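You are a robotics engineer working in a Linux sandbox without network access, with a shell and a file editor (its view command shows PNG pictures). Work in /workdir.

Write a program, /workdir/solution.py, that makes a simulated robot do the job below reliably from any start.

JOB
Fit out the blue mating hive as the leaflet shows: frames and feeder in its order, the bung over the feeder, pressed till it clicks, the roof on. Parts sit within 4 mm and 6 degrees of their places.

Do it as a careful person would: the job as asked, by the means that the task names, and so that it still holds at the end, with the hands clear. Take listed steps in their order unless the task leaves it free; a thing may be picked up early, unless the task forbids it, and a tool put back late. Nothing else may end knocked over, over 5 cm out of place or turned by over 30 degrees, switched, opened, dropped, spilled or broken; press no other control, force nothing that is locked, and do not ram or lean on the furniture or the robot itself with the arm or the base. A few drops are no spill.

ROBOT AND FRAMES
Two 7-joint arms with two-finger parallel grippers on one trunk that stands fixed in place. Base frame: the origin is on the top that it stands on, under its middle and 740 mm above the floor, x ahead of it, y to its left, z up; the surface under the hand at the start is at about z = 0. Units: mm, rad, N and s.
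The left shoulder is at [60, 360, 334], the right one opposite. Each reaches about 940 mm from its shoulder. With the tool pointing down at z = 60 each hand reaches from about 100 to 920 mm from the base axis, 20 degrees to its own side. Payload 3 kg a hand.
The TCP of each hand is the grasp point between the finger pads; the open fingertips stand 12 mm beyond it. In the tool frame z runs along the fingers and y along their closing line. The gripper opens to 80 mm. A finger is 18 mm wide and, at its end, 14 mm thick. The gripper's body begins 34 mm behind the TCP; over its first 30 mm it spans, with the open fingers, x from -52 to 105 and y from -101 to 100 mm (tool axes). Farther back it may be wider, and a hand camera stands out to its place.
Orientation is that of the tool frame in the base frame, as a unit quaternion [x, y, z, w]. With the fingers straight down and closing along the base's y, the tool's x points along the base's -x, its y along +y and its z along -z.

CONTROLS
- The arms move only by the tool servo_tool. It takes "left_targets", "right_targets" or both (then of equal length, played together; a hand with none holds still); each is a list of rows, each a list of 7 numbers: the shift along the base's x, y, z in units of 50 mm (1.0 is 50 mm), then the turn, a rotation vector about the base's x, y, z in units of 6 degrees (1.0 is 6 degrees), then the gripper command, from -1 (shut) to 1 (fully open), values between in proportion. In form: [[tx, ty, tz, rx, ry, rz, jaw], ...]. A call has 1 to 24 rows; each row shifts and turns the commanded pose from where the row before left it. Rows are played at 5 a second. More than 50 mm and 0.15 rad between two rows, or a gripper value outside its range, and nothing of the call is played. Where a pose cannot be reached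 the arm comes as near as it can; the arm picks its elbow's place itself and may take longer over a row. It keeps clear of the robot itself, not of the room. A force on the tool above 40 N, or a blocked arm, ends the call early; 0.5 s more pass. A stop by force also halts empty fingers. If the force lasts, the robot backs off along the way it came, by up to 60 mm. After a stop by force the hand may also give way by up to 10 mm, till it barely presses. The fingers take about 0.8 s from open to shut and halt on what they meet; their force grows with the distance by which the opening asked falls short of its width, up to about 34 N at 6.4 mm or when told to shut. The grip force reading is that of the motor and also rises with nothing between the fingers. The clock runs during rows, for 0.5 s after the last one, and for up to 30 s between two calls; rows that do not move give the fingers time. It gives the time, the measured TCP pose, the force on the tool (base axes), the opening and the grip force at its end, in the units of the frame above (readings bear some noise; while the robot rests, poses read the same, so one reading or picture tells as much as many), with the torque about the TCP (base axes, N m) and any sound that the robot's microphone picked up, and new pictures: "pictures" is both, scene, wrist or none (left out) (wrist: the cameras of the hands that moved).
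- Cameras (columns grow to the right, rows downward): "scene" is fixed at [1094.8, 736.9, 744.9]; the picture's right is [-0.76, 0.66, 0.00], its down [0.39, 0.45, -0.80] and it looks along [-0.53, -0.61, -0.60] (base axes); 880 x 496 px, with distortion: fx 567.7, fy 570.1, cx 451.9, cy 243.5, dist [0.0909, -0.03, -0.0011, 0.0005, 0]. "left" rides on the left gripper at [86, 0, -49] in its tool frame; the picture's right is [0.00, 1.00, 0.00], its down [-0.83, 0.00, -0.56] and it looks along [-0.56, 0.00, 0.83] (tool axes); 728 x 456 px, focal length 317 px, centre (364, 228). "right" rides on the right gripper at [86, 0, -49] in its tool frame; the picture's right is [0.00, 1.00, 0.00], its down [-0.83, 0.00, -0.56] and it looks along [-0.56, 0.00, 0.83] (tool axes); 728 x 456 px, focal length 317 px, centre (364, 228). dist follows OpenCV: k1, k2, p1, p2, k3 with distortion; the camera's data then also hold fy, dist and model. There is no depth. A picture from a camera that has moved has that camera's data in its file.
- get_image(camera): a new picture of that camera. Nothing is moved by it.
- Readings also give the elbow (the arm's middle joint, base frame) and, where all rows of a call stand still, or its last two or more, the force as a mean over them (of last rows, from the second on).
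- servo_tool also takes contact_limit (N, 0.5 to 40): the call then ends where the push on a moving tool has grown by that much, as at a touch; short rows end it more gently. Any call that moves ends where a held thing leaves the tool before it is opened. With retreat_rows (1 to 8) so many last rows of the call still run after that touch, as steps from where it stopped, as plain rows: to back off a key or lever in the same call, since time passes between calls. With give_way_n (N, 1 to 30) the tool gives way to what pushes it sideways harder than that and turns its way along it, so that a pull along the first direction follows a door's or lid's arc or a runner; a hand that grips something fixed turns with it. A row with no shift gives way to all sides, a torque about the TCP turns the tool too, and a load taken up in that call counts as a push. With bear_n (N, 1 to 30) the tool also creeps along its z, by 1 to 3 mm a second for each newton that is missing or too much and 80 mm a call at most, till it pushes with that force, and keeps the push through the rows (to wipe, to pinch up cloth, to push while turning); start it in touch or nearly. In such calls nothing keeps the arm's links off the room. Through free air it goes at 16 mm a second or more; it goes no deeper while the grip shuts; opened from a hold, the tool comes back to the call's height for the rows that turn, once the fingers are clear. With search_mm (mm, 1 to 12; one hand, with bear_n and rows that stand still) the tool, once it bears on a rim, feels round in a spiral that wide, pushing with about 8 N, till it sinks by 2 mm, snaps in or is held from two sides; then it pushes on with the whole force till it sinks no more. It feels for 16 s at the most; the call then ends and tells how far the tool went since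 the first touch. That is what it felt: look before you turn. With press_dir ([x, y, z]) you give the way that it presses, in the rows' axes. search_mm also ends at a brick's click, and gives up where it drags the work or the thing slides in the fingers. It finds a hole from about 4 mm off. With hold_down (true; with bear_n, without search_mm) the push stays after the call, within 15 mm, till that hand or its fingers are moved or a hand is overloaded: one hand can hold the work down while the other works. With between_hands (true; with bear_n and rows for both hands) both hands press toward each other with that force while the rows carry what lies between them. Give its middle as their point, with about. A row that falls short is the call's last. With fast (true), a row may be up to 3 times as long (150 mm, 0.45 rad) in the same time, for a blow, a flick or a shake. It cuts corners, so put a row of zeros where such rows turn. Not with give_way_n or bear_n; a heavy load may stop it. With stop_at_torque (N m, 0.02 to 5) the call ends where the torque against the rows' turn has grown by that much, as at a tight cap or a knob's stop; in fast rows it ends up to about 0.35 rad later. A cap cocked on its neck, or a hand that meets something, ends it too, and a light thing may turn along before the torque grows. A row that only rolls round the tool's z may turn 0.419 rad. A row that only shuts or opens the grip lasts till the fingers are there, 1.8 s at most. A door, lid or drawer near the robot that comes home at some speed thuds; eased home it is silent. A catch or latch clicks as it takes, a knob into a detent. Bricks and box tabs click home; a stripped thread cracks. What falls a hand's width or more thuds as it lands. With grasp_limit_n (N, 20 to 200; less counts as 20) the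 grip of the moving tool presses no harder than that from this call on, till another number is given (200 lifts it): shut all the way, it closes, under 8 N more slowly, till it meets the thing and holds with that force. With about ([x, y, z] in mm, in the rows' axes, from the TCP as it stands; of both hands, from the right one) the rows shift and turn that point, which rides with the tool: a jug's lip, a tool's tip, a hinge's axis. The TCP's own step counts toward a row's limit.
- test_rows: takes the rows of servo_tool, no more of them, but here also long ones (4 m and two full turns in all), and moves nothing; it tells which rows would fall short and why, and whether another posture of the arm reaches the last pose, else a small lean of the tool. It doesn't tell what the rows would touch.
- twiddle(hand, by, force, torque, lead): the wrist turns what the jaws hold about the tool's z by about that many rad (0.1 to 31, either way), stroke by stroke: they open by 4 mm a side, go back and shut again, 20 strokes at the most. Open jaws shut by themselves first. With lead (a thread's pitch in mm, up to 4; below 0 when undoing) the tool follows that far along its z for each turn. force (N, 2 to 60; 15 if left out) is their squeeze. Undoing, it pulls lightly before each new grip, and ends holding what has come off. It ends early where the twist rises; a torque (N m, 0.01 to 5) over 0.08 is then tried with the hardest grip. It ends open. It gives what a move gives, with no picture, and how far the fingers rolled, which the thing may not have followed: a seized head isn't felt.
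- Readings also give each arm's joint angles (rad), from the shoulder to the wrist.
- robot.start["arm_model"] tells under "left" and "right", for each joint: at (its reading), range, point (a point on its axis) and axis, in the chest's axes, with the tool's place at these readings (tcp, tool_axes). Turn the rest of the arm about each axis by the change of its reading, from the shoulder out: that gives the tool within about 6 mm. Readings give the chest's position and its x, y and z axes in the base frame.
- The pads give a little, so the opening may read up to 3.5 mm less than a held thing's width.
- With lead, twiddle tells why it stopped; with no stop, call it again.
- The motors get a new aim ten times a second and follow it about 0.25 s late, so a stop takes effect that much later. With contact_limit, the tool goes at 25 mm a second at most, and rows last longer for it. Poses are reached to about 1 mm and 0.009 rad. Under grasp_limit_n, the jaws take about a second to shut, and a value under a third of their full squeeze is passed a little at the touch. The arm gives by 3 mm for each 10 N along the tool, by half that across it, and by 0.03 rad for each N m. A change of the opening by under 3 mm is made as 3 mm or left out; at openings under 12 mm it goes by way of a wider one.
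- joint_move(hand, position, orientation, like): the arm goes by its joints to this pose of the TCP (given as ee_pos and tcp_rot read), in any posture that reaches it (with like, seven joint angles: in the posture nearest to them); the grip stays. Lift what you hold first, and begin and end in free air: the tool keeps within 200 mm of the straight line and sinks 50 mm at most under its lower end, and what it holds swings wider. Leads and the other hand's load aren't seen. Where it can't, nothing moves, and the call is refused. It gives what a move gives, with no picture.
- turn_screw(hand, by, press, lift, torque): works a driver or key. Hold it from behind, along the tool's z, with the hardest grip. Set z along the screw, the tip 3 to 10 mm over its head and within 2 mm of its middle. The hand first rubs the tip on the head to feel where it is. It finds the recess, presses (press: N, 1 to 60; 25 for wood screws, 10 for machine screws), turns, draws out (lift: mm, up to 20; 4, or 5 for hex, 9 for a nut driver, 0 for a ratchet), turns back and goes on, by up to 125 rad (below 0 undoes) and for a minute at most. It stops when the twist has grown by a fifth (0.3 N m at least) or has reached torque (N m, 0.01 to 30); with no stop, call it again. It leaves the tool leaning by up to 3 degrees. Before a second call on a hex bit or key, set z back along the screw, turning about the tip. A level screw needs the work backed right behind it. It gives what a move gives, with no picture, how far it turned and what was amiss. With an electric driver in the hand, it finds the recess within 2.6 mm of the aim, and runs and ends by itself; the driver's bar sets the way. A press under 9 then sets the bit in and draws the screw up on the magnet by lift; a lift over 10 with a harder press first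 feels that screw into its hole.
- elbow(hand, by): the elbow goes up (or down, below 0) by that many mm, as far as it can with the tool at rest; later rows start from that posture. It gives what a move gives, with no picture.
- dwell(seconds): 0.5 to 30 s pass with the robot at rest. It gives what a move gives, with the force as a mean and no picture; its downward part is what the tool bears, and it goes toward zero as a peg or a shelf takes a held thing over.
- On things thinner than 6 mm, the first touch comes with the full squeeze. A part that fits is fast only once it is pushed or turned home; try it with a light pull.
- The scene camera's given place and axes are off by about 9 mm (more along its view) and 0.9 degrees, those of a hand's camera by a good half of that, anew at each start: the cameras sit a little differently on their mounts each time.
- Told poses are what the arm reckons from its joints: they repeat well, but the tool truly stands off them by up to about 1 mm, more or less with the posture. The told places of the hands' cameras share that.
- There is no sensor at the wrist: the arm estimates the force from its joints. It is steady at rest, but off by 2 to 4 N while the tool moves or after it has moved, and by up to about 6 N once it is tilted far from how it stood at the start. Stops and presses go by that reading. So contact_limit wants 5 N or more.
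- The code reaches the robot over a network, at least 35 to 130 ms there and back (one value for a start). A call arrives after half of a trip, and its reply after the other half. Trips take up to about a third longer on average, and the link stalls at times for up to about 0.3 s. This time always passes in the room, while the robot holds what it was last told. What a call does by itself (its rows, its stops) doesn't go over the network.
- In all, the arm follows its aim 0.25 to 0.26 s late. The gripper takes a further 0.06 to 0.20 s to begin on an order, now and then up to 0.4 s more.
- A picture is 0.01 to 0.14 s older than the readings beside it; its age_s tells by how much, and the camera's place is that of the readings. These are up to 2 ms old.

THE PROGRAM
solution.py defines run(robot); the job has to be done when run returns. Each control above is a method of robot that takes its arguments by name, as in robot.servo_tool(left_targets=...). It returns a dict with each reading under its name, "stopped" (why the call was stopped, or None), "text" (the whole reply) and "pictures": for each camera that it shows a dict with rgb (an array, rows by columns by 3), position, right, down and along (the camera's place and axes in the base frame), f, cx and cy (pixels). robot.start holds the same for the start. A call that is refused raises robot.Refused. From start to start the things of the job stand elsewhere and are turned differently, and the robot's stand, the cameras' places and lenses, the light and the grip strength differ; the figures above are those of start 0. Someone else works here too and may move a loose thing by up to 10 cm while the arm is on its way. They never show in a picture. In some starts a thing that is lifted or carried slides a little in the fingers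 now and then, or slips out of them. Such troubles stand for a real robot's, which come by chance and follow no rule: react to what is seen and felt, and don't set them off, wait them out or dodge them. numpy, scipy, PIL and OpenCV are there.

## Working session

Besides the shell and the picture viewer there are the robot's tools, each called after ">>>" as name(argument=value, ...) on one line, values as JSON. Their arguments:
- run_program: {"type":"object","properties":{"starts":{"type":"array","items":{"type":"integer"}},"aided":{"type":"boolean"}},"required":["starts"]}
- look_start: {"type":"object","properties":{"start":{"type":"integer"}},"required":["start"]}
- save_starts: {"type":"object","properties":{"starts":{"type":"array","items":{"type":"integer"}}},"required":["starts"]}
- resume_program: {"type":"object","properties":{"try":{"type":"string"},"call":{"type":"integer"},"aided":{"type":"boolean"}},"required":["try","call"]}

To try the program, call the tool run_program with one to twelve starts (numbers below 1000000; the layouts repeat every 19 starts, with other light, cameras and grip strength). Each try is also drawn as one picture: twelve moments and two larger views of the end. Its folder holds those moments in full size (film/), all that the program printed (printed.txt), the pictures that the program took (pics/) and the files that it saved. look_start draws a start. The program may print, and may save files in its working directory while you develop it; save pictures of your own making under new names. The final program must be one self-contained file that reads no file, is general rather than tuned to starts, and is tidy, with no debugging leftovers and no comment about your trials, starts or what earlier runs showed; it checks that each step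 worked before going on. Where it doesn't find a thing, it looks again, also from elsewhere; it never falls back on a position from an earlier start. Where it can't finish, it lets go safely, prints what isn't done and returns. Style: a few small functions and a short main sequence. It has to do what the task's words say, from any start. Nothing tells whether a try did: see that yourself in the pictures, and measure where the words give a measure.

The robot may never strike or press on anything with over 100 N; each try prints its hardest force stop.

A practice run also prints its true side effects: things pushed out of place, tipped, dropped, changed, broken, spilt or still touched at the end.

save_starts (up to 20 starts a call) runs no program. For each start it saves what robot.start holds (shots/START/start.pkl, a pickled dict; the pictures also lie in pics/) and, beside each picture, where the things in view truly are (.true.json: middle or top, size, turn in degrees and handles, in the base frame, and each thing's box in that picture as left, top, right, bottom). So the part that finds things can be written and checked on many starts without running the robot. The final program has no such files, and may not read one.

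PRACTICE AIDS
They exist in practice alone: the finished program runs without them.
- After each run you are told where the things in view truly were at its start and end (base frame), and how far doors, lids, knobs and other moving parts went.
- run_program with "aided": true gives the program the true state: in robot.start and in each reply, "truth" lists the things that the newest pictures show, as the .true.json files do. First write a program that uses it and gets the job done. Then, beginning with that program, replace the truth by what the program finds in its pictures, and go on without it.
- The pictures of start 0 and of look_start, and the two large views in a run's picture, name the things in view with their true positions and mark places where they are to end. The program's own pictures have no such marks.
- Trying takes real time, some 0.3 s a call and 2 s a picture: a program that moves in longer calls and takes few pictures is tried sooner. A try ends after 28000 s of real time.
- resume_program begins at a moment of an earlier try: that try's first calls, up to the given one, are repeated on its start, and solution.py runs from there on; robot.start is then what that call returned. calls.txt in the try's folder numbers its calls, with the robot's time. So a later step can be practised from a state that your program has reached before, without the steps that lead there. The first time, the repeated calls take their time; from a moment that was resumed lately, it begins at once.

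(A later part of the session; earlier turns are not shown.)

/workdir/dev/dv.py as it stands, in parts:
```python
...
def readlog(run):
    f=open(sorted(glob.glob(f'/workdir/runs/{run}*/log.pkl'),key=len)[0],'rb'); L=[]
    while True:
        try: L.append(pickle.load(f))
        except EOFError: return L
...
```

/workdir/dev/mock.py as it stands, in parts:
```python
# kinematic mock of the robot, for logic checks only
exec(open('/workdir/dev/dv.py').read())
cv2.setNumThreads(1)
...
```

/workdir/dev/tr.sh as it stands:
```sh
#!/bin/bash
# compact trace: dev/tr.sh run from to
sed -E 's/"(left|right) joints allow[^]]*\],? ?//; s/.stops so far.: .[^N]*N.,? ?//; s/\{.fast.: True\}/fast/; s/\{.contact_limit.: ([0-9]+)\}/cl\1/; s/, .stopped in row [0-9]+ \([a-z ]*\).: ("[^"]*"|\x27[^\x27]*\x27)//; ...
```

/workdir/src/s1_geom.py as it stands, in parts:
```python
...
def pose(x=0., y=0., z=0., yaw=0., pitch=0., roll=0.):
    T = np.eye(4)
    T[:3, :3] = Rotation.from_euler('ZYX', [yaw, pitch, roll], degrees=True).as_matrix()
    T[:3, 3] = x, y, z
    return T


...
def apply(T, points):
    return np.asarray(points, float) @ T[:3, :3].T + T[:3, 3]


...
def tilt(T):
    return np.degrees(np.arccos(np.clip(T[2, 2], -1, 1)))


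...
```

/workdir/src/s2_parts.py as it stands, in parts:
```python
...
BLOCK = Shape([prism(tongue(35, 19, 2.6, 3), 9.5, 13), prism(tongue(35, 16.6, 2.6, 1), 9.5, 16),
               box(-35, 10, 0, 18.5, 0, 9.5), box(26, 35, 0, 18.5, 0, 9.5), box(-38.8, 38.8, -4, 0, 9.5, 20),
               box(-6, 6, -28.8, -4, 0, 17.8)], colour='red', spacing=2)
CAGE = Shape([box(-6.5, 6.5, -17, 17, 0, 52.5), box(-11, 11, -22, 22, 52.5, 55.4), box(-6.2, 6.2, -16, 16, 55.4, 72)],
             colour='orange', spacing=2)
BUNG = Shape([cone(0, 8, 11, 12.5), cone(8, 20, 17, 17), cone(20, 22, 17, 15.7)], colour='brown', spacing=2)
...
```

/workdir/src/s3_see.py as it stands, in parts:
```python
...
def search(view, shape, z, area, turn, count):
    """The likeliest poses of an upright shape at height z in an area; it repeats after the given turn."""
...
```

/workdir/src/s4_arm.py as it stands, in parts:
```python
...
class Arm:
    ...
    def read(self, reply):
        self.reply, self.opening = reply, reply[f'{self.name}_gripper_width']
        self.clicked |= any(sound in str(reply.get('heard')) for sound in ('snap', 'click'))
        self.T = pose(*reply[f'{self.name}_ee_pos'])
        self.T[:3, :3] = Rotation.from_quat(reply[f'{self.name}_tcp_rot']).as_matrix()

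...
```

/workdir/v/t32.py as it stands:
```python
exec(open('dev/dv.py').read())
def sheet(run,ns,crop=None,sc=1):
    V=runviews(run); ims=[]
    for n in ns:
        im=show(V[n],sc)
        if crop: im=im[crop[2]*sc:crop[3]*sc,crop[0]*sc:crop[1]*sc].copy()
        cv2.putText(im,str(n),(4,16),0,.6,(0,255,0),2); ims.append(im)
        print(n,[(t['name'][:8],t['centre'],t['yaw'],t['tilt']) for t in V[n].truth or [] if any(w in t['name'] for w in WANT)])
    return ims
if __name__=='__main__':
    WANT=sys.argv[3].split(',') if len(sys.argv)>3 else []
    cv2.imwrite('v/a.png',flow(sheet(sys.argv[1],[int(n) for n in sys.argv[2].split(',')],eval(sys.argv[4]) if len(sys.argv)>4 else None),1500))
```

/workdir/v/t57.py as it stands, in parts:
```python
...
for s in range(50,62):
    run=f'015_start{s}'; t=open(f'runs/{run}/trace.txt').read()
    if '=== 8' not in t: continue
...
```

>>> run_program(starts=[57,62,63,64,65,66], aided=true)

```text
start 57: the program ran to its end; ended at 473 s after 196 calls; force stops 0; side effects: none; picture: runs/016_start57/film.png
truly, at the start (base frame, mm): hive body middle [410.0, -4.0, 79.0], turned 90.0 degrees; floor slide middle [612.0, -42.0, 21.0], turned -97.0 degrees; entrance block middle [620.0, 115.0, 20.0], turned 1.0 degrees; yellow wax frame middle [430.0, 295.0, 69.0], turned 98.0 degrees; brown comb frame middle [441.0, 215.0, 69.0], turned 98.0 degrees; brown comb frame middle [420.0, 374.0, 69.0], turned 98.0 degrees; yellow wax frame middle [414.0, 413.0, 69.0], turned 98.0 degrees; yellow wax frame middle [436.0, 255.0, 69.0], turned 98.0 degrees; frame feeder middle [425.0, 334.0, 69.0], turned 98.0 degrees; crown board middle [601.0, 441.0, 24.0], turned 90.0 degrees; queen cage middle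 [628.0, -197.0, 46.0], turned -175.0 degrees; hive roof middle [536.0, -437.0, 49.0], turned -76.0 degrees; cork bung middle [489.0, -190.0, 32.0], turned 90.0 degrees; stone dish middle [420.0, 750.0, 146.0], turned 166.0 degrees; right hive board middle [517.0, 327.0, 54.0], turned 98.0 degrees; new carrot seed tin middle [230.0, 730.0, 141.0], turned 106.0 degrees
truly, at the end (base frame, mm): hive body middle [409.0, -3.0, 79.0], turned 91.0 degrees; floor slide middle [436.0, -2.0, 31.0], turned 91.0 degrees; entrance block middle [482.0, 69.0, 54.0], turned 91.0 degrees; yellow wax frame middle [430.0, 295.0, 69.0], turned 98.0 degrees; brown comb frame middle [441.0, 215.0, 69.0], turned 98.0 degrees; brown comb frame middle [420.0, 374.0, 69.0], turned 98.0 degrees; yellow wax frame middle [414.0, 413.0, 69.0], turned 98.0 degrees; yellow wax frame middle [436.0, 255.0, 69.0], turned 98.0 degrees; frame feeder middle [425.0, 334.0, 69.0], turned 98.0 degrees; crown board middle [401.0, -3.0, 164.0], turned 91.0 degrees; queen cage middle [426.0, -275.0, 20.0], turned -67.0 degrees; hive roof middle [536.0, -437.0, 49.0], turned -76.0 degrees; cork bung middle [399.0, 87.0, 162.0], turned 67.0 degrees; new carrot seed tin middle [230.0, 730.0, 141.0], turned 106.0 degrees; stone dish middle [420.0, 750.0, 146.0], turned 166.0 degrees; new spinach seed tin middle [230.0, 782.0, 141.0], turned 88.0 degrees
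0@126 Trying again, as the entrance block slipped out.
1@194 8@225 Trying again, as the queen cage slipped out.
Trying again, as the queen cage cannot be taken.
Trying again, as the queen cage cannot be taken.
Trying again, as the queen cage cannot be taken.
Trying again, as the queen cage cannot be taken.
Trying again, as the queen cage cannot be taken.
Trying again, as the queen cage cannot be taken.
Trying again, as the queen cage cannot be taken.
Trying again, as the queen cage cannot be taken.
FAILED the queen cage would not go into its place
9@398 Trying again, as the bung slipped out.
10@468

start 62: the program ran to its end; ended at 657 s after 254 calls; force stops 0; side effects: none; picture: runs/016_start62/film.png
truly, at the start (base frame, mm): hive body middle [307.0, 277.0, 79.0], turned 179.0 degrees; floor slide middle [580.0, 168.0, 21.0], turned -10.0 degrees; entrance block middle [647.0, 302.0, 20.0], turned -157.0 degrees; yellow wax frame middle [401.0, 504.0, 69.0], turned 90.0 degrees; brown comb frame middle [400.0, 424.0, 69.0], turned 90.0 degrees; brown comb frame middle [401.0, 584.0, 69.0], turned 90.0 degrees; yellow wax frame middle [401.0, 624.0, 69.0], turned 90.0 degrees; yellow wax frame middle [400.0, 464.0, 69.0], turned 90.0 degrees; frame feeder middle [401.0, 544.0, 69.0], turned 90.0 degrees; crown board middle [603.0, 521.0, 24.0], turned 96.0 degrees; queen cage middle [568.0, -49.0, 50.0], turned 93.0 degrees; hive roof middle [526.0, -203.0, 49.0], turned -177.0 degrees; cork bung middle [478.0, -53.0, 32.0], turned 93.0 degrees; left hive board middle [524.0, -159.0, 33.0], turned 93.0 degrees; right hive board middle [491.0, 523.0, 54.0], turned 90.0 degrees; front hive board middle [588.0, 213.0, 5.0], turned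 80.0 degrees
truly, at the end (base frame, mm): hive body middle [382.0, 254.0, 79.0], turned 90.0 degrees; floor slide middle [409.0, 253.0, 31.0], turned 90.0 degrees; entrance block middle [535.0, 352.0, 21.0], turned 79.0 degrees; yellow wax frame middle [401.0, 504.0, 69.0], turned 90.0 degrees; brown comb frame middle [400.0, 424.0, 69.0], turned 90.0 degrees; brown comb frame middle [401.0, 584.0, 69.0], turned 90.0 degrees; yellow wax frame middle [401.0, 624.0, 69.0], turned 90.0 degrees; yellow wax frame middle [400.0, 464.0, 69.0], turned 90.0 degrees; frame feeder middle [401.0, 544.0, 69.0], turned 90.0 degrees; crown board middle [373.0, 254.0, 164.0], turned 90.0 degrees; queen cage middle [467.0, 60.0, 10.0], turned 95.0 degrees; hive roof middle [526.0, -203.0, 49.0], turned -177.0 degrees; cork bung middle [374.0, 344.0, 162.0], turned 68.0 degrees; right hive board middle [491.0, 523.0, 54.0], turned 90.0 degrees; new carrot seed tin middle [230.0, 930.0, 141.0], turned 106.0 degrees
0@203 Trying again, as the entrance block slipped out.
Trying again, as the entrance block has shifted in the fingers.
FAILED the entrance block would not go into its place
1@442 8@472 Trying again, as the queen cage slipped out.
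Trying again, as the queen cage cannot be taken.
Trying again, as the queen cage cannot be taken.
Trying again, as the queen cage cannot be taken.
Trying again, as the queen cage cannot be taken.
Trying again, as the queen cage cannot be taken.
Trying again, as the queen cage cannot be taken.
Trying again, as the queen cage cannot be taken.
Trying again, as the queen cage cannot be taken.
FAILED the queen cage would not go into its place
9@572 Trying again, as the bung slipped out.
10@654

start 63: the program ran to its end; ended at 831 s after 334 calls; force stops 1, the hardest at 40 N; side effects: none; picture: runs/016_start63/film.png
truly, at the start (base frame, mm): hive body middle [412.0, 247.0, 79.0], turned 88.0 degrees; floor slide middle [608.0, 133.0, 21.0], turned 2.0 degrees; entrance block middle [629.0, 294.0, 20.0], turned -12.0 degrees; yellow wax frame middle [398.0, 549.0, 69.0], turned 95.0 degrees; brown comb frame middle [405.0, 469.0, 69.0], turned 95.0 degrees; brown comb frame middle [391.0, 629.0, 69.0], turned 95.0 degrees; yellow wax frame middle [387.0, 669.0, 69.0], turned 95.0 degrees; yellow wax frame middle [401.0, 509.0, 69.0], turned 95.0 degrees; frame feeder middle [394.0, 589.0, 69.0], turned 95.0 degrees; crown board middle [575.0, 585.0, 24.0], turned 95.0 degrees; queen cage middle [579.0, -30.0, 50.0], turned 95.0 degrees; hive roof middle [596.0, -260.0, 49.0], turned 128.0 degrees; cork bung middle [489.0, -37.0, 32.0], turned 95.0 degrees; right hive board middle [486.0, 577.0, 54.0], turned 95.0 degrees; front hive board middle [606.0, 179.0, 5.0], turned 92.0 degrees; hive leaflet middle [219.0, -68.0, 133.0], turned 88.0 degrees
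truly, at the end (base frame, mm): hive body middle [410.0, 248.0, 79.0], turned 89.0 degrees; floor slide middle [437.0, 248.0, 31.0], turned 89.0 degrees; entrance block middle [486.0, 317.0, 54.0], turned 89.0 degrees; yellow wax frame middle [398.0, 549.0, 69.0], turned 95.0 degrees; brown comb frame middle [405.0, 469.0, 69.0], turned 95.0 degrees; brown comb frame middle [391.0, 629.0, 69.0], turned 95.0 degrees; yellow wax frame middle [387.0, 669.0, 69.0], turned 95.0 degrees; yellow wax frame middle [401.0, 509.0, 69.0], turned 95.0 degrees; frame feeder middle [394.0, 589.0, 69.0], turned 95.0 degrees; crown board middle [402.0, 249.0, 164.0], turned 89.0 degrees; queen cage middle [347.0, 7.0, 10.0], turned -87.0 degrees; hive roof middle [596.0, -260.0, 49.0], turned 128.0 degrees; cork bung middle [402.0, 338.0, 169.0], turned 40.0 degrees; right hive board middle [486.0, 577.0, 54.0], turned 95.0 degrees; new carrot seed tin middle [230.0, 930.0, 141.0], turned 106.0 degrees
0@141 Trying again, as the entrance block slipped out.
1@192 8@220 Trying again, as the queen cage slipped out.
Trying again, as something is in the way of the queen cage.
Trying again, as something is in the way of the queen cage.
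Trying again, as something is in the way of the queen cage.
Trying again, as something is in the way of the queen cage.
Trying again, as something is in the way of the queen cage.
Trying again, as something is in the way of the queen cage.
Trying again, as something is in the way of the queen cage.
Trying again, as something is in the way of the queen cage.
FAILED the queen cage would not go into its place
9@408 Trying again, as the bung slipped out.
Trying again, as the bung slipped out.
Trying again, as something is in the way of the bung.
Trying again, as the bung cannot be taken.
Trying again, as something is in the way of the bung.
Trying again, as the bung cannot be taken.
Trying again, as the bung cannot be taken.
Trying again, as the bung cannot be taken.
Trying again, as the right arm was held up.
FAILED the bung would not go into its place
10@825

start 64: the program ran to its end; ended at 1186 s after 413 calls; force stops 0; side effects: hv cage on the floor; picture: runs/016_start64/film.png
truly, at the start (base frame, mm): hive body middle [389.0, 218.0, 79.0], turned 91.0 degrees; floor slide middle [619.0, 130.0, 21.0], turned 96.0 degrees; entrance block middle [671.0, 277.0, 20.0], turned -124.0 degrees; yellow wax frame middle [425.0, 494.0, 69.0], turned 101.0 degrees; brown comb frame middle [440.0, 415.0, 69.0], turned 101.0 degrees; brown comb frame middle [410.0, 572.0, 69.0], turned 101.0 degrees; yellow wax frame middle [402.0, 612.0, 69.0], turned 101.0 degrees; yellow wax frame middle [432.0, 455.0, 69.0], turned 101.0 degrees; frame feeder middle [417.0, 533.0, 69.0], turned 101.0 degrees; crown board middle [598.0, 547.0, 24.0], turned 101.0 degrees; queen cage middle [638.0, -107.0, 46.0], turned -90.0 degrees; hive roof middle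 [519.0, -253.0, 49.0], turned -24.0 degrees; cork bung middle [487.0, -61.0, 32.0], turned 80.0 degrees; front hive board middle [599.0, 193.0, 5.0], turned 85.0 degrees; right hive board middle [509.0, 530.0, 54.0], turned 101.0 degrees; left hive board middle [508.0, -174.0, 33.0], turned 80.0 degrees
truly, at the end (base frame, mm): hive body middle [387.0, 218.0, 79.0], turned 92.0 degrees; floor slide middle [414.0, 218.0, 31.0], turned 92.0 degrees; entrance block middle [459.0, 291.0, 54.0], turned 92.0 degrees; yellow wax frame middle [425.0, 494.0, 69.0], turned 101.0 degrees; brown comb frame middle [440.0, 415.0, 69.0], turned 101.0 degrees; brown comb frame middle [410.0, 572.0, 69.0], turned 101.0 degrees; yellow wax frame middle [402.0, 612.0, 69.0], turned 101.0 degrees; yellow wax frame middle [432.0, 455.0, 69.0], turned 101.0 degrees; frame feeder middle [417.0, 533.0, 69.0], turned 101.0 degrees; crown board middle [379.0, 218.0, 164.0], turned 92.0 degrees; queen cage middle [1565.0, 541.0, -730.0], turned -36.0 degrees; hive roof middle [519.0, -253.0, 49.0], turned -24.0 degrees; cork bung middle [376.0, 308.0, 162.0], turned 36.0 degrees
0@108 Trying again, as the entrance block slipped out.
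Trying again, as the entrance block cannot be taken.
Trying again, as the entrance block cannot be taken.
1@193 8@220 Trying again, as the queen cage slipped out.
Trying again, as the queen cage is not to be seen.
Trying again, as the queen cage is not to be seen.
Trying again, as the queen cage is not to be seen.
Trying again, as the right arm was held up.
Trying again, as the right arm was held up.
Trying again, as the queen cage is not to be seen.
Trying again, as the queen cage is not to be seen.
Trying again, as the queen cage is not to be seen.
FAILED the queen cage would not go into its place
9@1118 Trying again, as the bung slipped out.
10@1183

start 65: the program ran to its end; ended at 854 s after 291 calls; force stops 0; side effects: none; picture: runs/016_start65/film.png
truly, at the start (base frame, mm): hive body middle [371.0, 250.0, 79.0], turned 92.0 degrees; floor slide middle [572.0, 193.0, 21.0], turned -3.0 degrees; entrance block middle [651.0, 331.0, 20.0], turned 83.0 degrees; yellow wax frame middle [348.0, 592.0, 69.0], turned 84.0 degrees; brown comb frame middle [339.0, 513.0, 69.0], turned 84.0 degrees; brown comb frame middle [357.0, 672.0, 69.0], turned 84.0 degrees; yellow wax frame middle [362.0, 712.0, 69.0], turned 84.0 degrees; yellow wax frame middle [344.0, 553.0, 69.0], turned 84.0 degrees; frame feeder middle [353.0, 632.0, 69.0], turned 84.0 degrees; crown board middle [529.0, 592.0, 24.0], turned 84.0 degrees; queen cage middle [604.0, 15.0, 46.0], turned 36.0 degrees; hive roof middle [487.0, -213.0, 49.0], turned 122.0 degrees; cork bung middle [451.0, -5.0, 32.0], turned 92.0 degrees; left hive board middle [495.0, -111.0, 33.0], turned 92.0 degrees; right hive board middle [440.0, 602.0, 54.0], turned 84.0 degrees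; front hive board middle [575.0, 239.0, 5.0], turned 87.0 degrees
truly, at the end (base frame, mm): hive body middle [369.0, 250.0, 79.0], turned 92.0 degrees; floor slide middle [396.0, 252.0, 31.0], turned 92.0 degrees; entrance block middle [441.0, 324.0, 54.0], turned 92.0 degrees; yellow wax frame middle [348.0, 592.0, 69.0], turned 84.0 degrees; brown comb frame middle [339.0, 513.0, 69.0], turned 84.0 degrees; brown comb frame middle [357.0, 672.0, 69.0], turned 84.0 degrees; yellow wax frame middle [362.0, 712.0, 69.0], turned 84.0 degrees; yellow wax frame middle [344.0, 553.0, 69.0], turned 84.0 degrees; frame feeder middle [353.0, 632.0, 69.0], turned 84.0 degrees; crown board middle [360.0, 250.0, 164.0], turned 93.0 degrees; queen cage middle [572.0, 98.0, 17.0], turned 87.0 degrees; hive roof middle [487.0, -213.0, 49.0], turned 122.0 degrees; cork bung middle [313.0, -106.0, 11.0], turned -159.0 degrees; right hive board middle [440.0, 602.0, 54.0], turned 84.0 degrees; new carrot seed tin middle [230.0, 930.0, 141.0], turned 106.0 degrees
0@131 Trying again, as the entrance block slipped out.
1@189 8@216 Trying again, as the queen cage slipped out.
Trying again, as the queen cage is not to be seen.
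Trying again, as the queen cage cannot be taken.
Trying again, as the queen cage cannot be taken.
Trying again, as the queen cage cannot be taken.
Trying again, as the queen cage cannot be taken.
Trying again, as the queen cage cannot be taken.
Trying again, as the queen cage cannot be taken.
Trying again, as the queen cage cannot be taken.
FAILED the queen cage would not go into its place
9@435 Trying again, as the bung slipped out.
FAILED the bung would not go into its place
10@848

start 66: the program ran to its end; ended at 1100 s after 389 calls; force stops 0; side effects: none; picture: runs/016_start66/film.png
truly, at the start (base frame, mm): hive body middle [397.0, 239.0, 79.0], turned 86.0 degrees; floor slide middle [597.0, 101.0, 21.0], turned -176.0 degrees; entrance block middle [645.0, 265.0, 20.0], turned 160.0 degrees; yellow wax frame middle [418.0, 511.0, 69.0], turned 89.0 degrees; brown comb frame middle [417.0, 431.0, 69.0], turned 89.0 degrees; brown comb frame middle [419.0, 591.0, 69.0], turned 89.0 degrees; yellow wax frame middle [420.0, 631.0, 69.0], turned 89.0 degrees; yellow wax frame middle [418.0, 471.0, 69.0], turned 89.0 degrees; frame feeder middle [419.0, 551.0, 69.0], turned 89.0 degrees; crown board middle [598.0, 528.0, 24.0], turned 89.0 degrees; queen cage middle [613.0, -69.0, 46.0], turned -14.0 degrees; hive roof middle [557.0, -217.0, 49.0], turned -172.0 degrees; cork bung middle [434.0, -76.0, 32.0], turned 100.0 degrees; right hive board middle [508.0, 529.0, 54.0], turned 89.0 degrees; front hive board middle [598.0, 168.0, 5.0], turned 91.0 degrees; left hive board middle [492.0, -176.0, 33.0], turned 100.0 degrees
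truly, at the end (base frame, mm): hive body middle [395.0, 241.0, 79.0], turned 87.0 degrees; floor slide middle [422.0, 239.0, 31.0], turned 87.0 degrees; entrance block middle [473.0, 307.0, 54.0], turned 87.0 degrees; yellow wax frame middle [418.0, 511.0, 69.0], turned 89.0 degrees; brown comb frame middle [417.0, 431.0, 69.0], turned 89.0 degrees; brown comb frame middle [419.0, 591.0, 69.0], turned 89.0 degrees; yellow wax frame middle [420.0, 631.0, 69.0], turned 89.0 degrees; yellow wax frame middle [418.0, 471.0, 69.0], turned 89.0 degrees; frame feeder middle [419.0, 551.0, 69.0], turned 89.0 degrees; crown board middle [386.0, 242.0, 164.0], turned 87.0 degrees; queen cage middle [568.0, -15.0, 26.0], turned -167.0 degrees; hive roof middle [557.0, -217.0, 49.0], turned -173.0 degrees; cork bung middle [436.0, -78.0, 38.0], turned 93.0 degrees; new carrot seed tin middle [230.0, 930.0, 141.0], turned 106.0 degrees
0@145 Trying again, as the entrance block slipped out.
1@195 8@223 Trying again, as the queen cage slipped out.
Trying again, as something is in the way of the queen cage.
Trying again, as something is in the way of the queen cage.
Trying again, as something is in the way of the queen cage.
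Trying again, as something is in the way of the queen cage.
Trying again, as something is in the way of the queen cage.
Trying again, as the fingers missed the queen cage.
FAILED the queen cage would not go into its place
9@760 Trying again, as the bung slipped out.
Trying again, as the bung has shifted in the fingers.
Trying again, as the bung has shifted in the fingers.
FAILED the bung would not go into its place
10@1092
```

```bash
cd /workdir && export OMP_NUM_THREADS=1 && cat > v/t58.py <<'E'
# after each drop: finds and truth
exec(open('dev/dv.py').read())
import re
W={1:'entrance',9:'cage',10:'bung'}
for run in sys.argv[1].split(','):
    t=open(glob.glob(f'runs/{run}/trace.txt')[0]).read(); L=readlog(run)
    for i in map(int,sys.argv[2].split(',')):
        if f'=== {i} ' not in t: continue
        sec=t.split(f'=== {i} ')[1].split('===')[0]; n=0; k=0; print('==',run,W[i])
        for l in sec.splitlines():
            m=re.match(r'#(\d+) ',l)
            if m: n=int(m[1])
            if 'DROP' in l: print(l)
            if re.search(r'put (find|confirm) (?!hive)',l):
                tr=[(t['centre'],t['yaw'],t['tilt']) for t in L[n][2].get('truth') or [] if W[i] in t['name']]
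                q=re.search(r'put (\w+) [a-z ]*\[([^\]]*)\] mark (.*)',l); T=pose(*map(float,q[2].split())); sh={1:BLOCK,9:CAGE,10:BUNG}[i]
                k+=1
                if k<=int(sys.argv[3]): print(f'  #{n} {q[1]} {q[3]} mid',apply(T,sh.middle).round(),'tilt %.0f'%tilt(T),'| true',str(tr).replace('.0',''))
E
python3 v/t58.py 016_start57,016_start62,016_start63,016_start64,016_start65,016_start66 1,9,10 5
```

```text
== 016_start57 entrance
  #59 confirm 0.90 mid [620. 116.  20.] tilt 0 | true [([620, 115, 20], 1, 0)]
    DROP at row 10 of 19
  #70 find 0.94 mid [572.  82.  20.] tilt 0 | true [([573, 82, 20], 57, 0)]
  #73 confirm 0.92 mid [572.  82.  20.] tilt 0 | true [([573, 82, 20], 57, 0)]
== 016_start57 cage
  #109 confirm 0.87 mid [ 627. -198.   47.] tilt 0 | true [([628, -197, 46], -175, 0)]
    DROP at row 6 of 19
  #123 find 0.83 mid [ 426. -271.   14.] tilt 85 | true [([426, -275, 20], -67, 85)]
  #129 find 0.89 mid [ 425. -274.   19.] tilt 85 | true [([426, -275, 20], -67, 85)]
  #135 find 0.89 mid [ 425. -275.   23.] tilt 85 | true [([426, -275, 20], -67, 85)]
  #141 find 0.81 mid [ 425. -276.   26.] tilt 84 | true [([426, -275, 20], -67, 85)]
== 016_start57 bung
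  #168 confirm 0.85 mid [ 490. -191.   33.] tilt 0 | true [([489, -191, 32], 79, 0)]
    DROP at row 9 of 16
  #178 find 0.89 mid [437. -31. 170.] tilt 0 | true [([436, -32, 169], 98, 0)]
  #180 confirm 0.93 mid [437. -31. 170.] tilt 0 | true [([436, -32, 169], 98, 0)]
== 016_start62 entrance
  #89 confirm 0.89 mid [615. 436.  28.] tilt 0 | true [([616, 437, 28], 90, 0)]
    DROP at row 4 of 10
  #101 find 0.78 mid [528. 349.  15.] tilt 1 | true [([528, 352, 20], 77, 32)]
  #107 find 0.78 mid [528. 349.  15.] tilt 1 | true [([528, 352, 20], 77, 32)]
  #109 confirm 0.63 mid [528. 352.  16.] tilt 1 | true [([528, 352, 20], 77, 32)]
  #127 find 0.73 mid [536. 350.  15.] tilt 0 | true [([535, 352, 21], 79, 36)]
== 016_start62 cage
  #180 confirm 0.79 mid [565. -49.  49.] tilt 0 | true [([568, -49, 50], 93, 0)]
    DROP at row 10 of 17
  #192 find 0.91 mid [466.  63.  14.] tilt 85 | true [([467, 60, 10], 95, 85)]
  #196 find 0.94 mid [464.  62.  13.] tilt 85 | true [([467, 60, 10], 95, 85)]
  #200 find 0.85 mid [465.  62.  13.] tilt 85 | true [([467, 60, 10], 95, 85)]
  #204 find 0.92 mid [465.  62.  11.] tilt 85 | true [([467, 60, 10], 95, 85)]
== 016_start62 bung
  #222 confirm 0.94 mid [476. -52.  31.] tilt 0 | true [([478, -53, 32], 93, 0)]
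    DROP at row 5 of 18
  #235 find 0.85 mid [472.   2.  16.] tilt 0 | true [([472, 3, 11], 97, 0)]
  #238 confirm 0.76 mid [471.   3.  14.] tilt 0 | true [([472, 3, 11], 97, 0)]
== 016_start63 entrance
  #68 confirm 0.95 mid [589. 501.  28.] tilt 0 | true [([590, 500, 28], 90, 0)]
    DROP at row 5 of 11
  #78 find 0.94 mid [551. 374.  15.] tilt 0 | true [([553, 375, 10], 89, 0)]
  #80 confirm 0.92 mid [552. 376.  10.] tilt 0 | true [([553, 375, 10], 89, 0)]
== 016_start63 cage
  #114 confirm 0.80 mid [576. -30.  48.] tilt 0 | true [([579, -30, 50], 95, 0)]
    DROP at row 5 of 16
  #127 find 0.85 mid [346.   6.  14.] tilt 85 | true [([347, 7, 10], -87, 85)]
  #130 confirm 0.83 mid [346.   7.  11.] tilt 82 | true [([347, 7, 10], -87, 85)]
  #137 find 0.92 mid [346.   7.  10.] tilt 82 | true [([347, 7, 10], -87, 85)]
  #139 confirm 0.80 mid [346.   7.  10.] tilt 82 | true [([347, 7, 10], -87, 85)]
== 016_start63 bung
  #198 confirm 0.89 mid [488. -37.  33.] tilt 0 | true [([489, -37, 32], 94, 0)]
    DROP at row 8 of 18
  #208 find 0.78 mid [454.  22.  16.] tilt 0 | true [([454, 20, 11], 118, 0)]
  #210 confirm 0.88 mid [453.  20.  13.] tilt 0 | true [([454, 20, 11], 118, 0)]
  #222 find 0.66 mid [538.  16.  15.] tilt 0 | true [([539, 19, 11], -47, 180)]
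  #224 confirm 0.70 mid [543.  15.  15.] tilt 0 | true [([539, 19, 11], -47, 180)]
== 016_start64 entrance
  #57 confirm 0.93 mid [617. 464.  28.] tilt 0 | true [([618, 463, 28], 90, 0)]
    DROP at row 3 of 14
  #69 find 0.90 mid [619. 465.  20.] tilt 0 | true [([620, 465, 28], 89, 0)]
  #75 find 0.91 mid [620. 465.  20.] tilt 0 | true [([620, 465, 28], 89, 0)]
  #79 find 0.79 mid [619. 466.  22.] tilt 0 | true [([620, 465, 28], 89, 0)]
  #81 confirm 0.92 mid [619. 466.  27.] tilt 0 | true [([620, 465, 28], 89, 0)]
== 016_start64 cage
  #115 confirm 0.90 mid [ 640. -106.   48.] tilt 0 | true [([638, -107, 46], -90, 0)]
    DROP at row 6 of 18
  #262 find 0.66 mid [ 460. -570.   25.] tilt 85 | true [([1565, 541, -730], -36, 85)]
== 016_start64 bung
  #385 confirm 0.94 mid [487. -60.  32.] tilt 0 | true [([487, -61, 32], 80, 0)]
    DROP at row 10 of 18
  #395 find 0.80 mid [430. 136. 170.] tilt 0 | true [([429, 134, 169], 65, 0)]
  #397 confirm 0.95 mid [429. 135. 170.] tilt 0 | true [([429, 134, 169], 65, 0)]
== 016_start65 entrance
  #65 confirm 0.93 mid [524. 508.  28.] tilt 0 | true [([525, 508, 28], 90, 0)]
    DROP at row 0 of 11
  #77 find 0.88 mid [528. 506.  21.] tilt 0 | true [([528, 507, 28], 89, 0)]
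  #79 confirm 0.89 mid [528. 507.  28.] tilt 0 | true [([528, 507, 28], 89, 0)]
== 016_start65 cage
  #113 confirm 0.90 mid [604.  15.  47.] tilt 0 | true [([604, 15, 46], 36, 0)]
    DROP at row 5 of 16
  #157 find 0.72 mid [574. 101.  15.] tilt 85 | true [([572, 98, 17], 87, 73)]
  #161 find 0.84 mid [572.  99.  15.] tilt 85 | true [([572, 98, 17], 87, 73)]
  #165 find 0.82 mid [572.  99.  15.] tilt 85 | true [([572, 98, 17], 87, 73)]
  #169 find 0.87 mid [571.  99.  16.] tilt 85 | true [([572, 98, 17], 87, 73)]
== 016_start65 bung
  #183 confirm 0.82 mid [451.  -5.  34.] tilt 0 | true [([451, -5, 32], 92, 0)]
    DROP at row 2 of 17
  #204 find 0.69 mid [ 311. -110.   15.] tilt 0 | true [([313, -106, 11], -159, 180)]
  #212 find 0.71 mid [ 311. -109.   14.] tilt 0 | true [([313, -106, 11], -159, 180)]
  #220 find 0.71 mid [ 312. -109.   15.] tilt 0 | true [([313, -106, 11], -159, 180)]
  #228 find 0.71 mid [ 311. -109.   16.] tilt 0 | true [([313, -106, 11], -159, 180)]
== 016_start66 entrance
  #71 confirm 0.89 mid [602. 445.  28.] tilt 0 | true [([603, 444, 28], 90, 0)]
    DROP at row 4 of 10
  #81 find 0.87 mid [565. 360.  15.] tilt 0 | true [([567, 360, 10], 99, 0)]
  #83 confirm 0.90 mid [567. 361.  11.] tilt 0 | true [([567, 360, 10], 99, 0)]
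== 016_start66 cage
  #117 confirm 0.88 mid [613. -67.  48.] tilt 0 | true [([613, -69, 46], -14, 0)]
    DROP at row 8 of 19
  #130 find 0.67 mid [539. -73.  41.] tilt 0 | true [([568, -15, 26], -168, 72)]
  #133 confirm 0.67 mid [533. -73.  40.] tilt 0 | true [([568, -15, 26], -168, 72)]
  #149 find 0.67 mid [513. -77.  41.] tilt 0 | true [([568, -15, 26], -168, 72)]
  #152 confirm 0.72 mid [507. -77.  41.] tilt 0 | true [([568, -15, 26], -168, 72)]
== 016_start66 bung
  #287 confirm 0.85 mid [435. -75.  32.] tilt 0 | true [([434, -76, 32], 100, 0)]
    DROP at row 14 of 18
  #297 find 0.75 mid [390. 331. 163.] tilt 0 | true [([391, 330, 166], 95, 23)]
  #303 find 0.78 mid [391. 334. 168.] tilt 0 | true [([391, 330, 166], 95, 23)]
  #305 confirm 0.69 mid [386. 332. 167.] tilt 0 | true [([391, 330, 166], 95, 23)]
  #326 find 0.77 mid [435. -78.  32.] tilt 0 | true [([436, -77, 38], 92, 38)]
```

```bash
cd /workdir && export OMP_NUM_THREADS=1 && W=175 dev/tr.sh 016_start63 127 142 | cut -c1-175; python3 v/t32.py 016_start63 127,130,222,224 cage,bung
```

```text
#127 find>look_down PIC right
 put find queen cage [344.3 42.1 10.8 -84 85 3.3] mark 0.85
#128 t264 stand_up>shift>take>use>park>travel r15 fast [319.2 -600.2 429.8 1.9 0 0] F [3.6 0.6 -0.1] w 79.9 
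#129 t269 stand_up>shift>take>travel l20 fast [349.1 -27.6 83.3 -87.5 40 -0.9] F [2.2 -1 3.8] w 51.6 
#130 stand_up>shift>take>confirm PIC left
 put confirm queen cage [344.4 42.1 5.4 -90.4 81.8 -3.1] mark 0.83
#131 t271 stand_up>shift>take>move l2 [346.9 -24.8 54.3 -87.6 36.9 -0.3] F [2.7 -0.9 1.7] w 51.6 
#132 t272 stand_up>shift>take>feel l7 cl9 [346.8 -24.9 51.1 -87.3 36.9 0] F [-0.9 -1.8 -0.6] w 51.6 {'stopped': "r2 TOUCH"}
#133 t273 stand_up>shift>take>move l3 [346.6 -24.7 101.6 -87.4 37.1 0.9] F [-0.5 -1.5 -0.4] w 51.6 
#134 t277 refresh>look_down>travel l12 fast [424.5 248 334.9 0 30 -0.6] F [-0.3 -1.9 -1.2] w 79.4 
#135 refresh>look_down PIC left
 put refresh hive body [401.2 248.5 0 88.8 0 0] mark 0.92
#136 t279 find><genexpr>>look_down>travel l9 fast [370.3 41.7 294.8 0 30.1 0.1] F [0.5 -1 -0.7] w 79.4 
#137 find><genexpr>>look_down PIC left
 put find queen cage [344.6 42.3 4.9 -83.8 81.7 3.4] mark 0.92
#138 t288 stand_up>shift>take>travel l12 fast [348.1 -26.5 79.3 -86.7 36.9 0.8] F [1 -0.8 -2.1] w 51.6 
#139 stand_up>shift>take>confirm PIC left
 put confirm queen cage [344 42.2 4.2 -83.5 81.5 3.3] mark 0.80
#140 t289 stand_up>shift>take>move l2 [347.4 -25.5 54.7 -86.3 36.4 0.5] F [-1.3 -1.7 0] w 51.6 
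#141 t291 stand_up>shift>take>feel l8 cl9 [347.9 -24.9 42.3 -86.4 36.1 0] F [-0.8 -0.7 -1.4] w 51.6 {'stopped': "r5 TOUCH"}
#142 t292 stand_up>shift>take>move l3 [347.6 -24.6 92.4 -86.1 36.3 0.7] F [-1.1 -1.2 -1.3] w 51.6 
127 [('queen ca', [347.0, 7.0, 10.0], -87.0, 85), ('cork bun', [489.0, -37.0, 32.0], 94.0, 0)]
130 [('queen ca', [347.0, 7.0, 10.0], -87.0, 85), ('cork bun', [489.0, -37.0, 32.0], 94.0, 0)]
222 [('queen ca', [347.0, 7.0, 10.0], -87.0, 85), ('cork bun', [539.0, 19.0, 11.0], -47.0, 180)]
224 [('queen ca', [347.0, 7.0, 10.0], -87.0, 85), ('cork bun', [539.0, 19.0, 11.0], -47.0, 180)]
```

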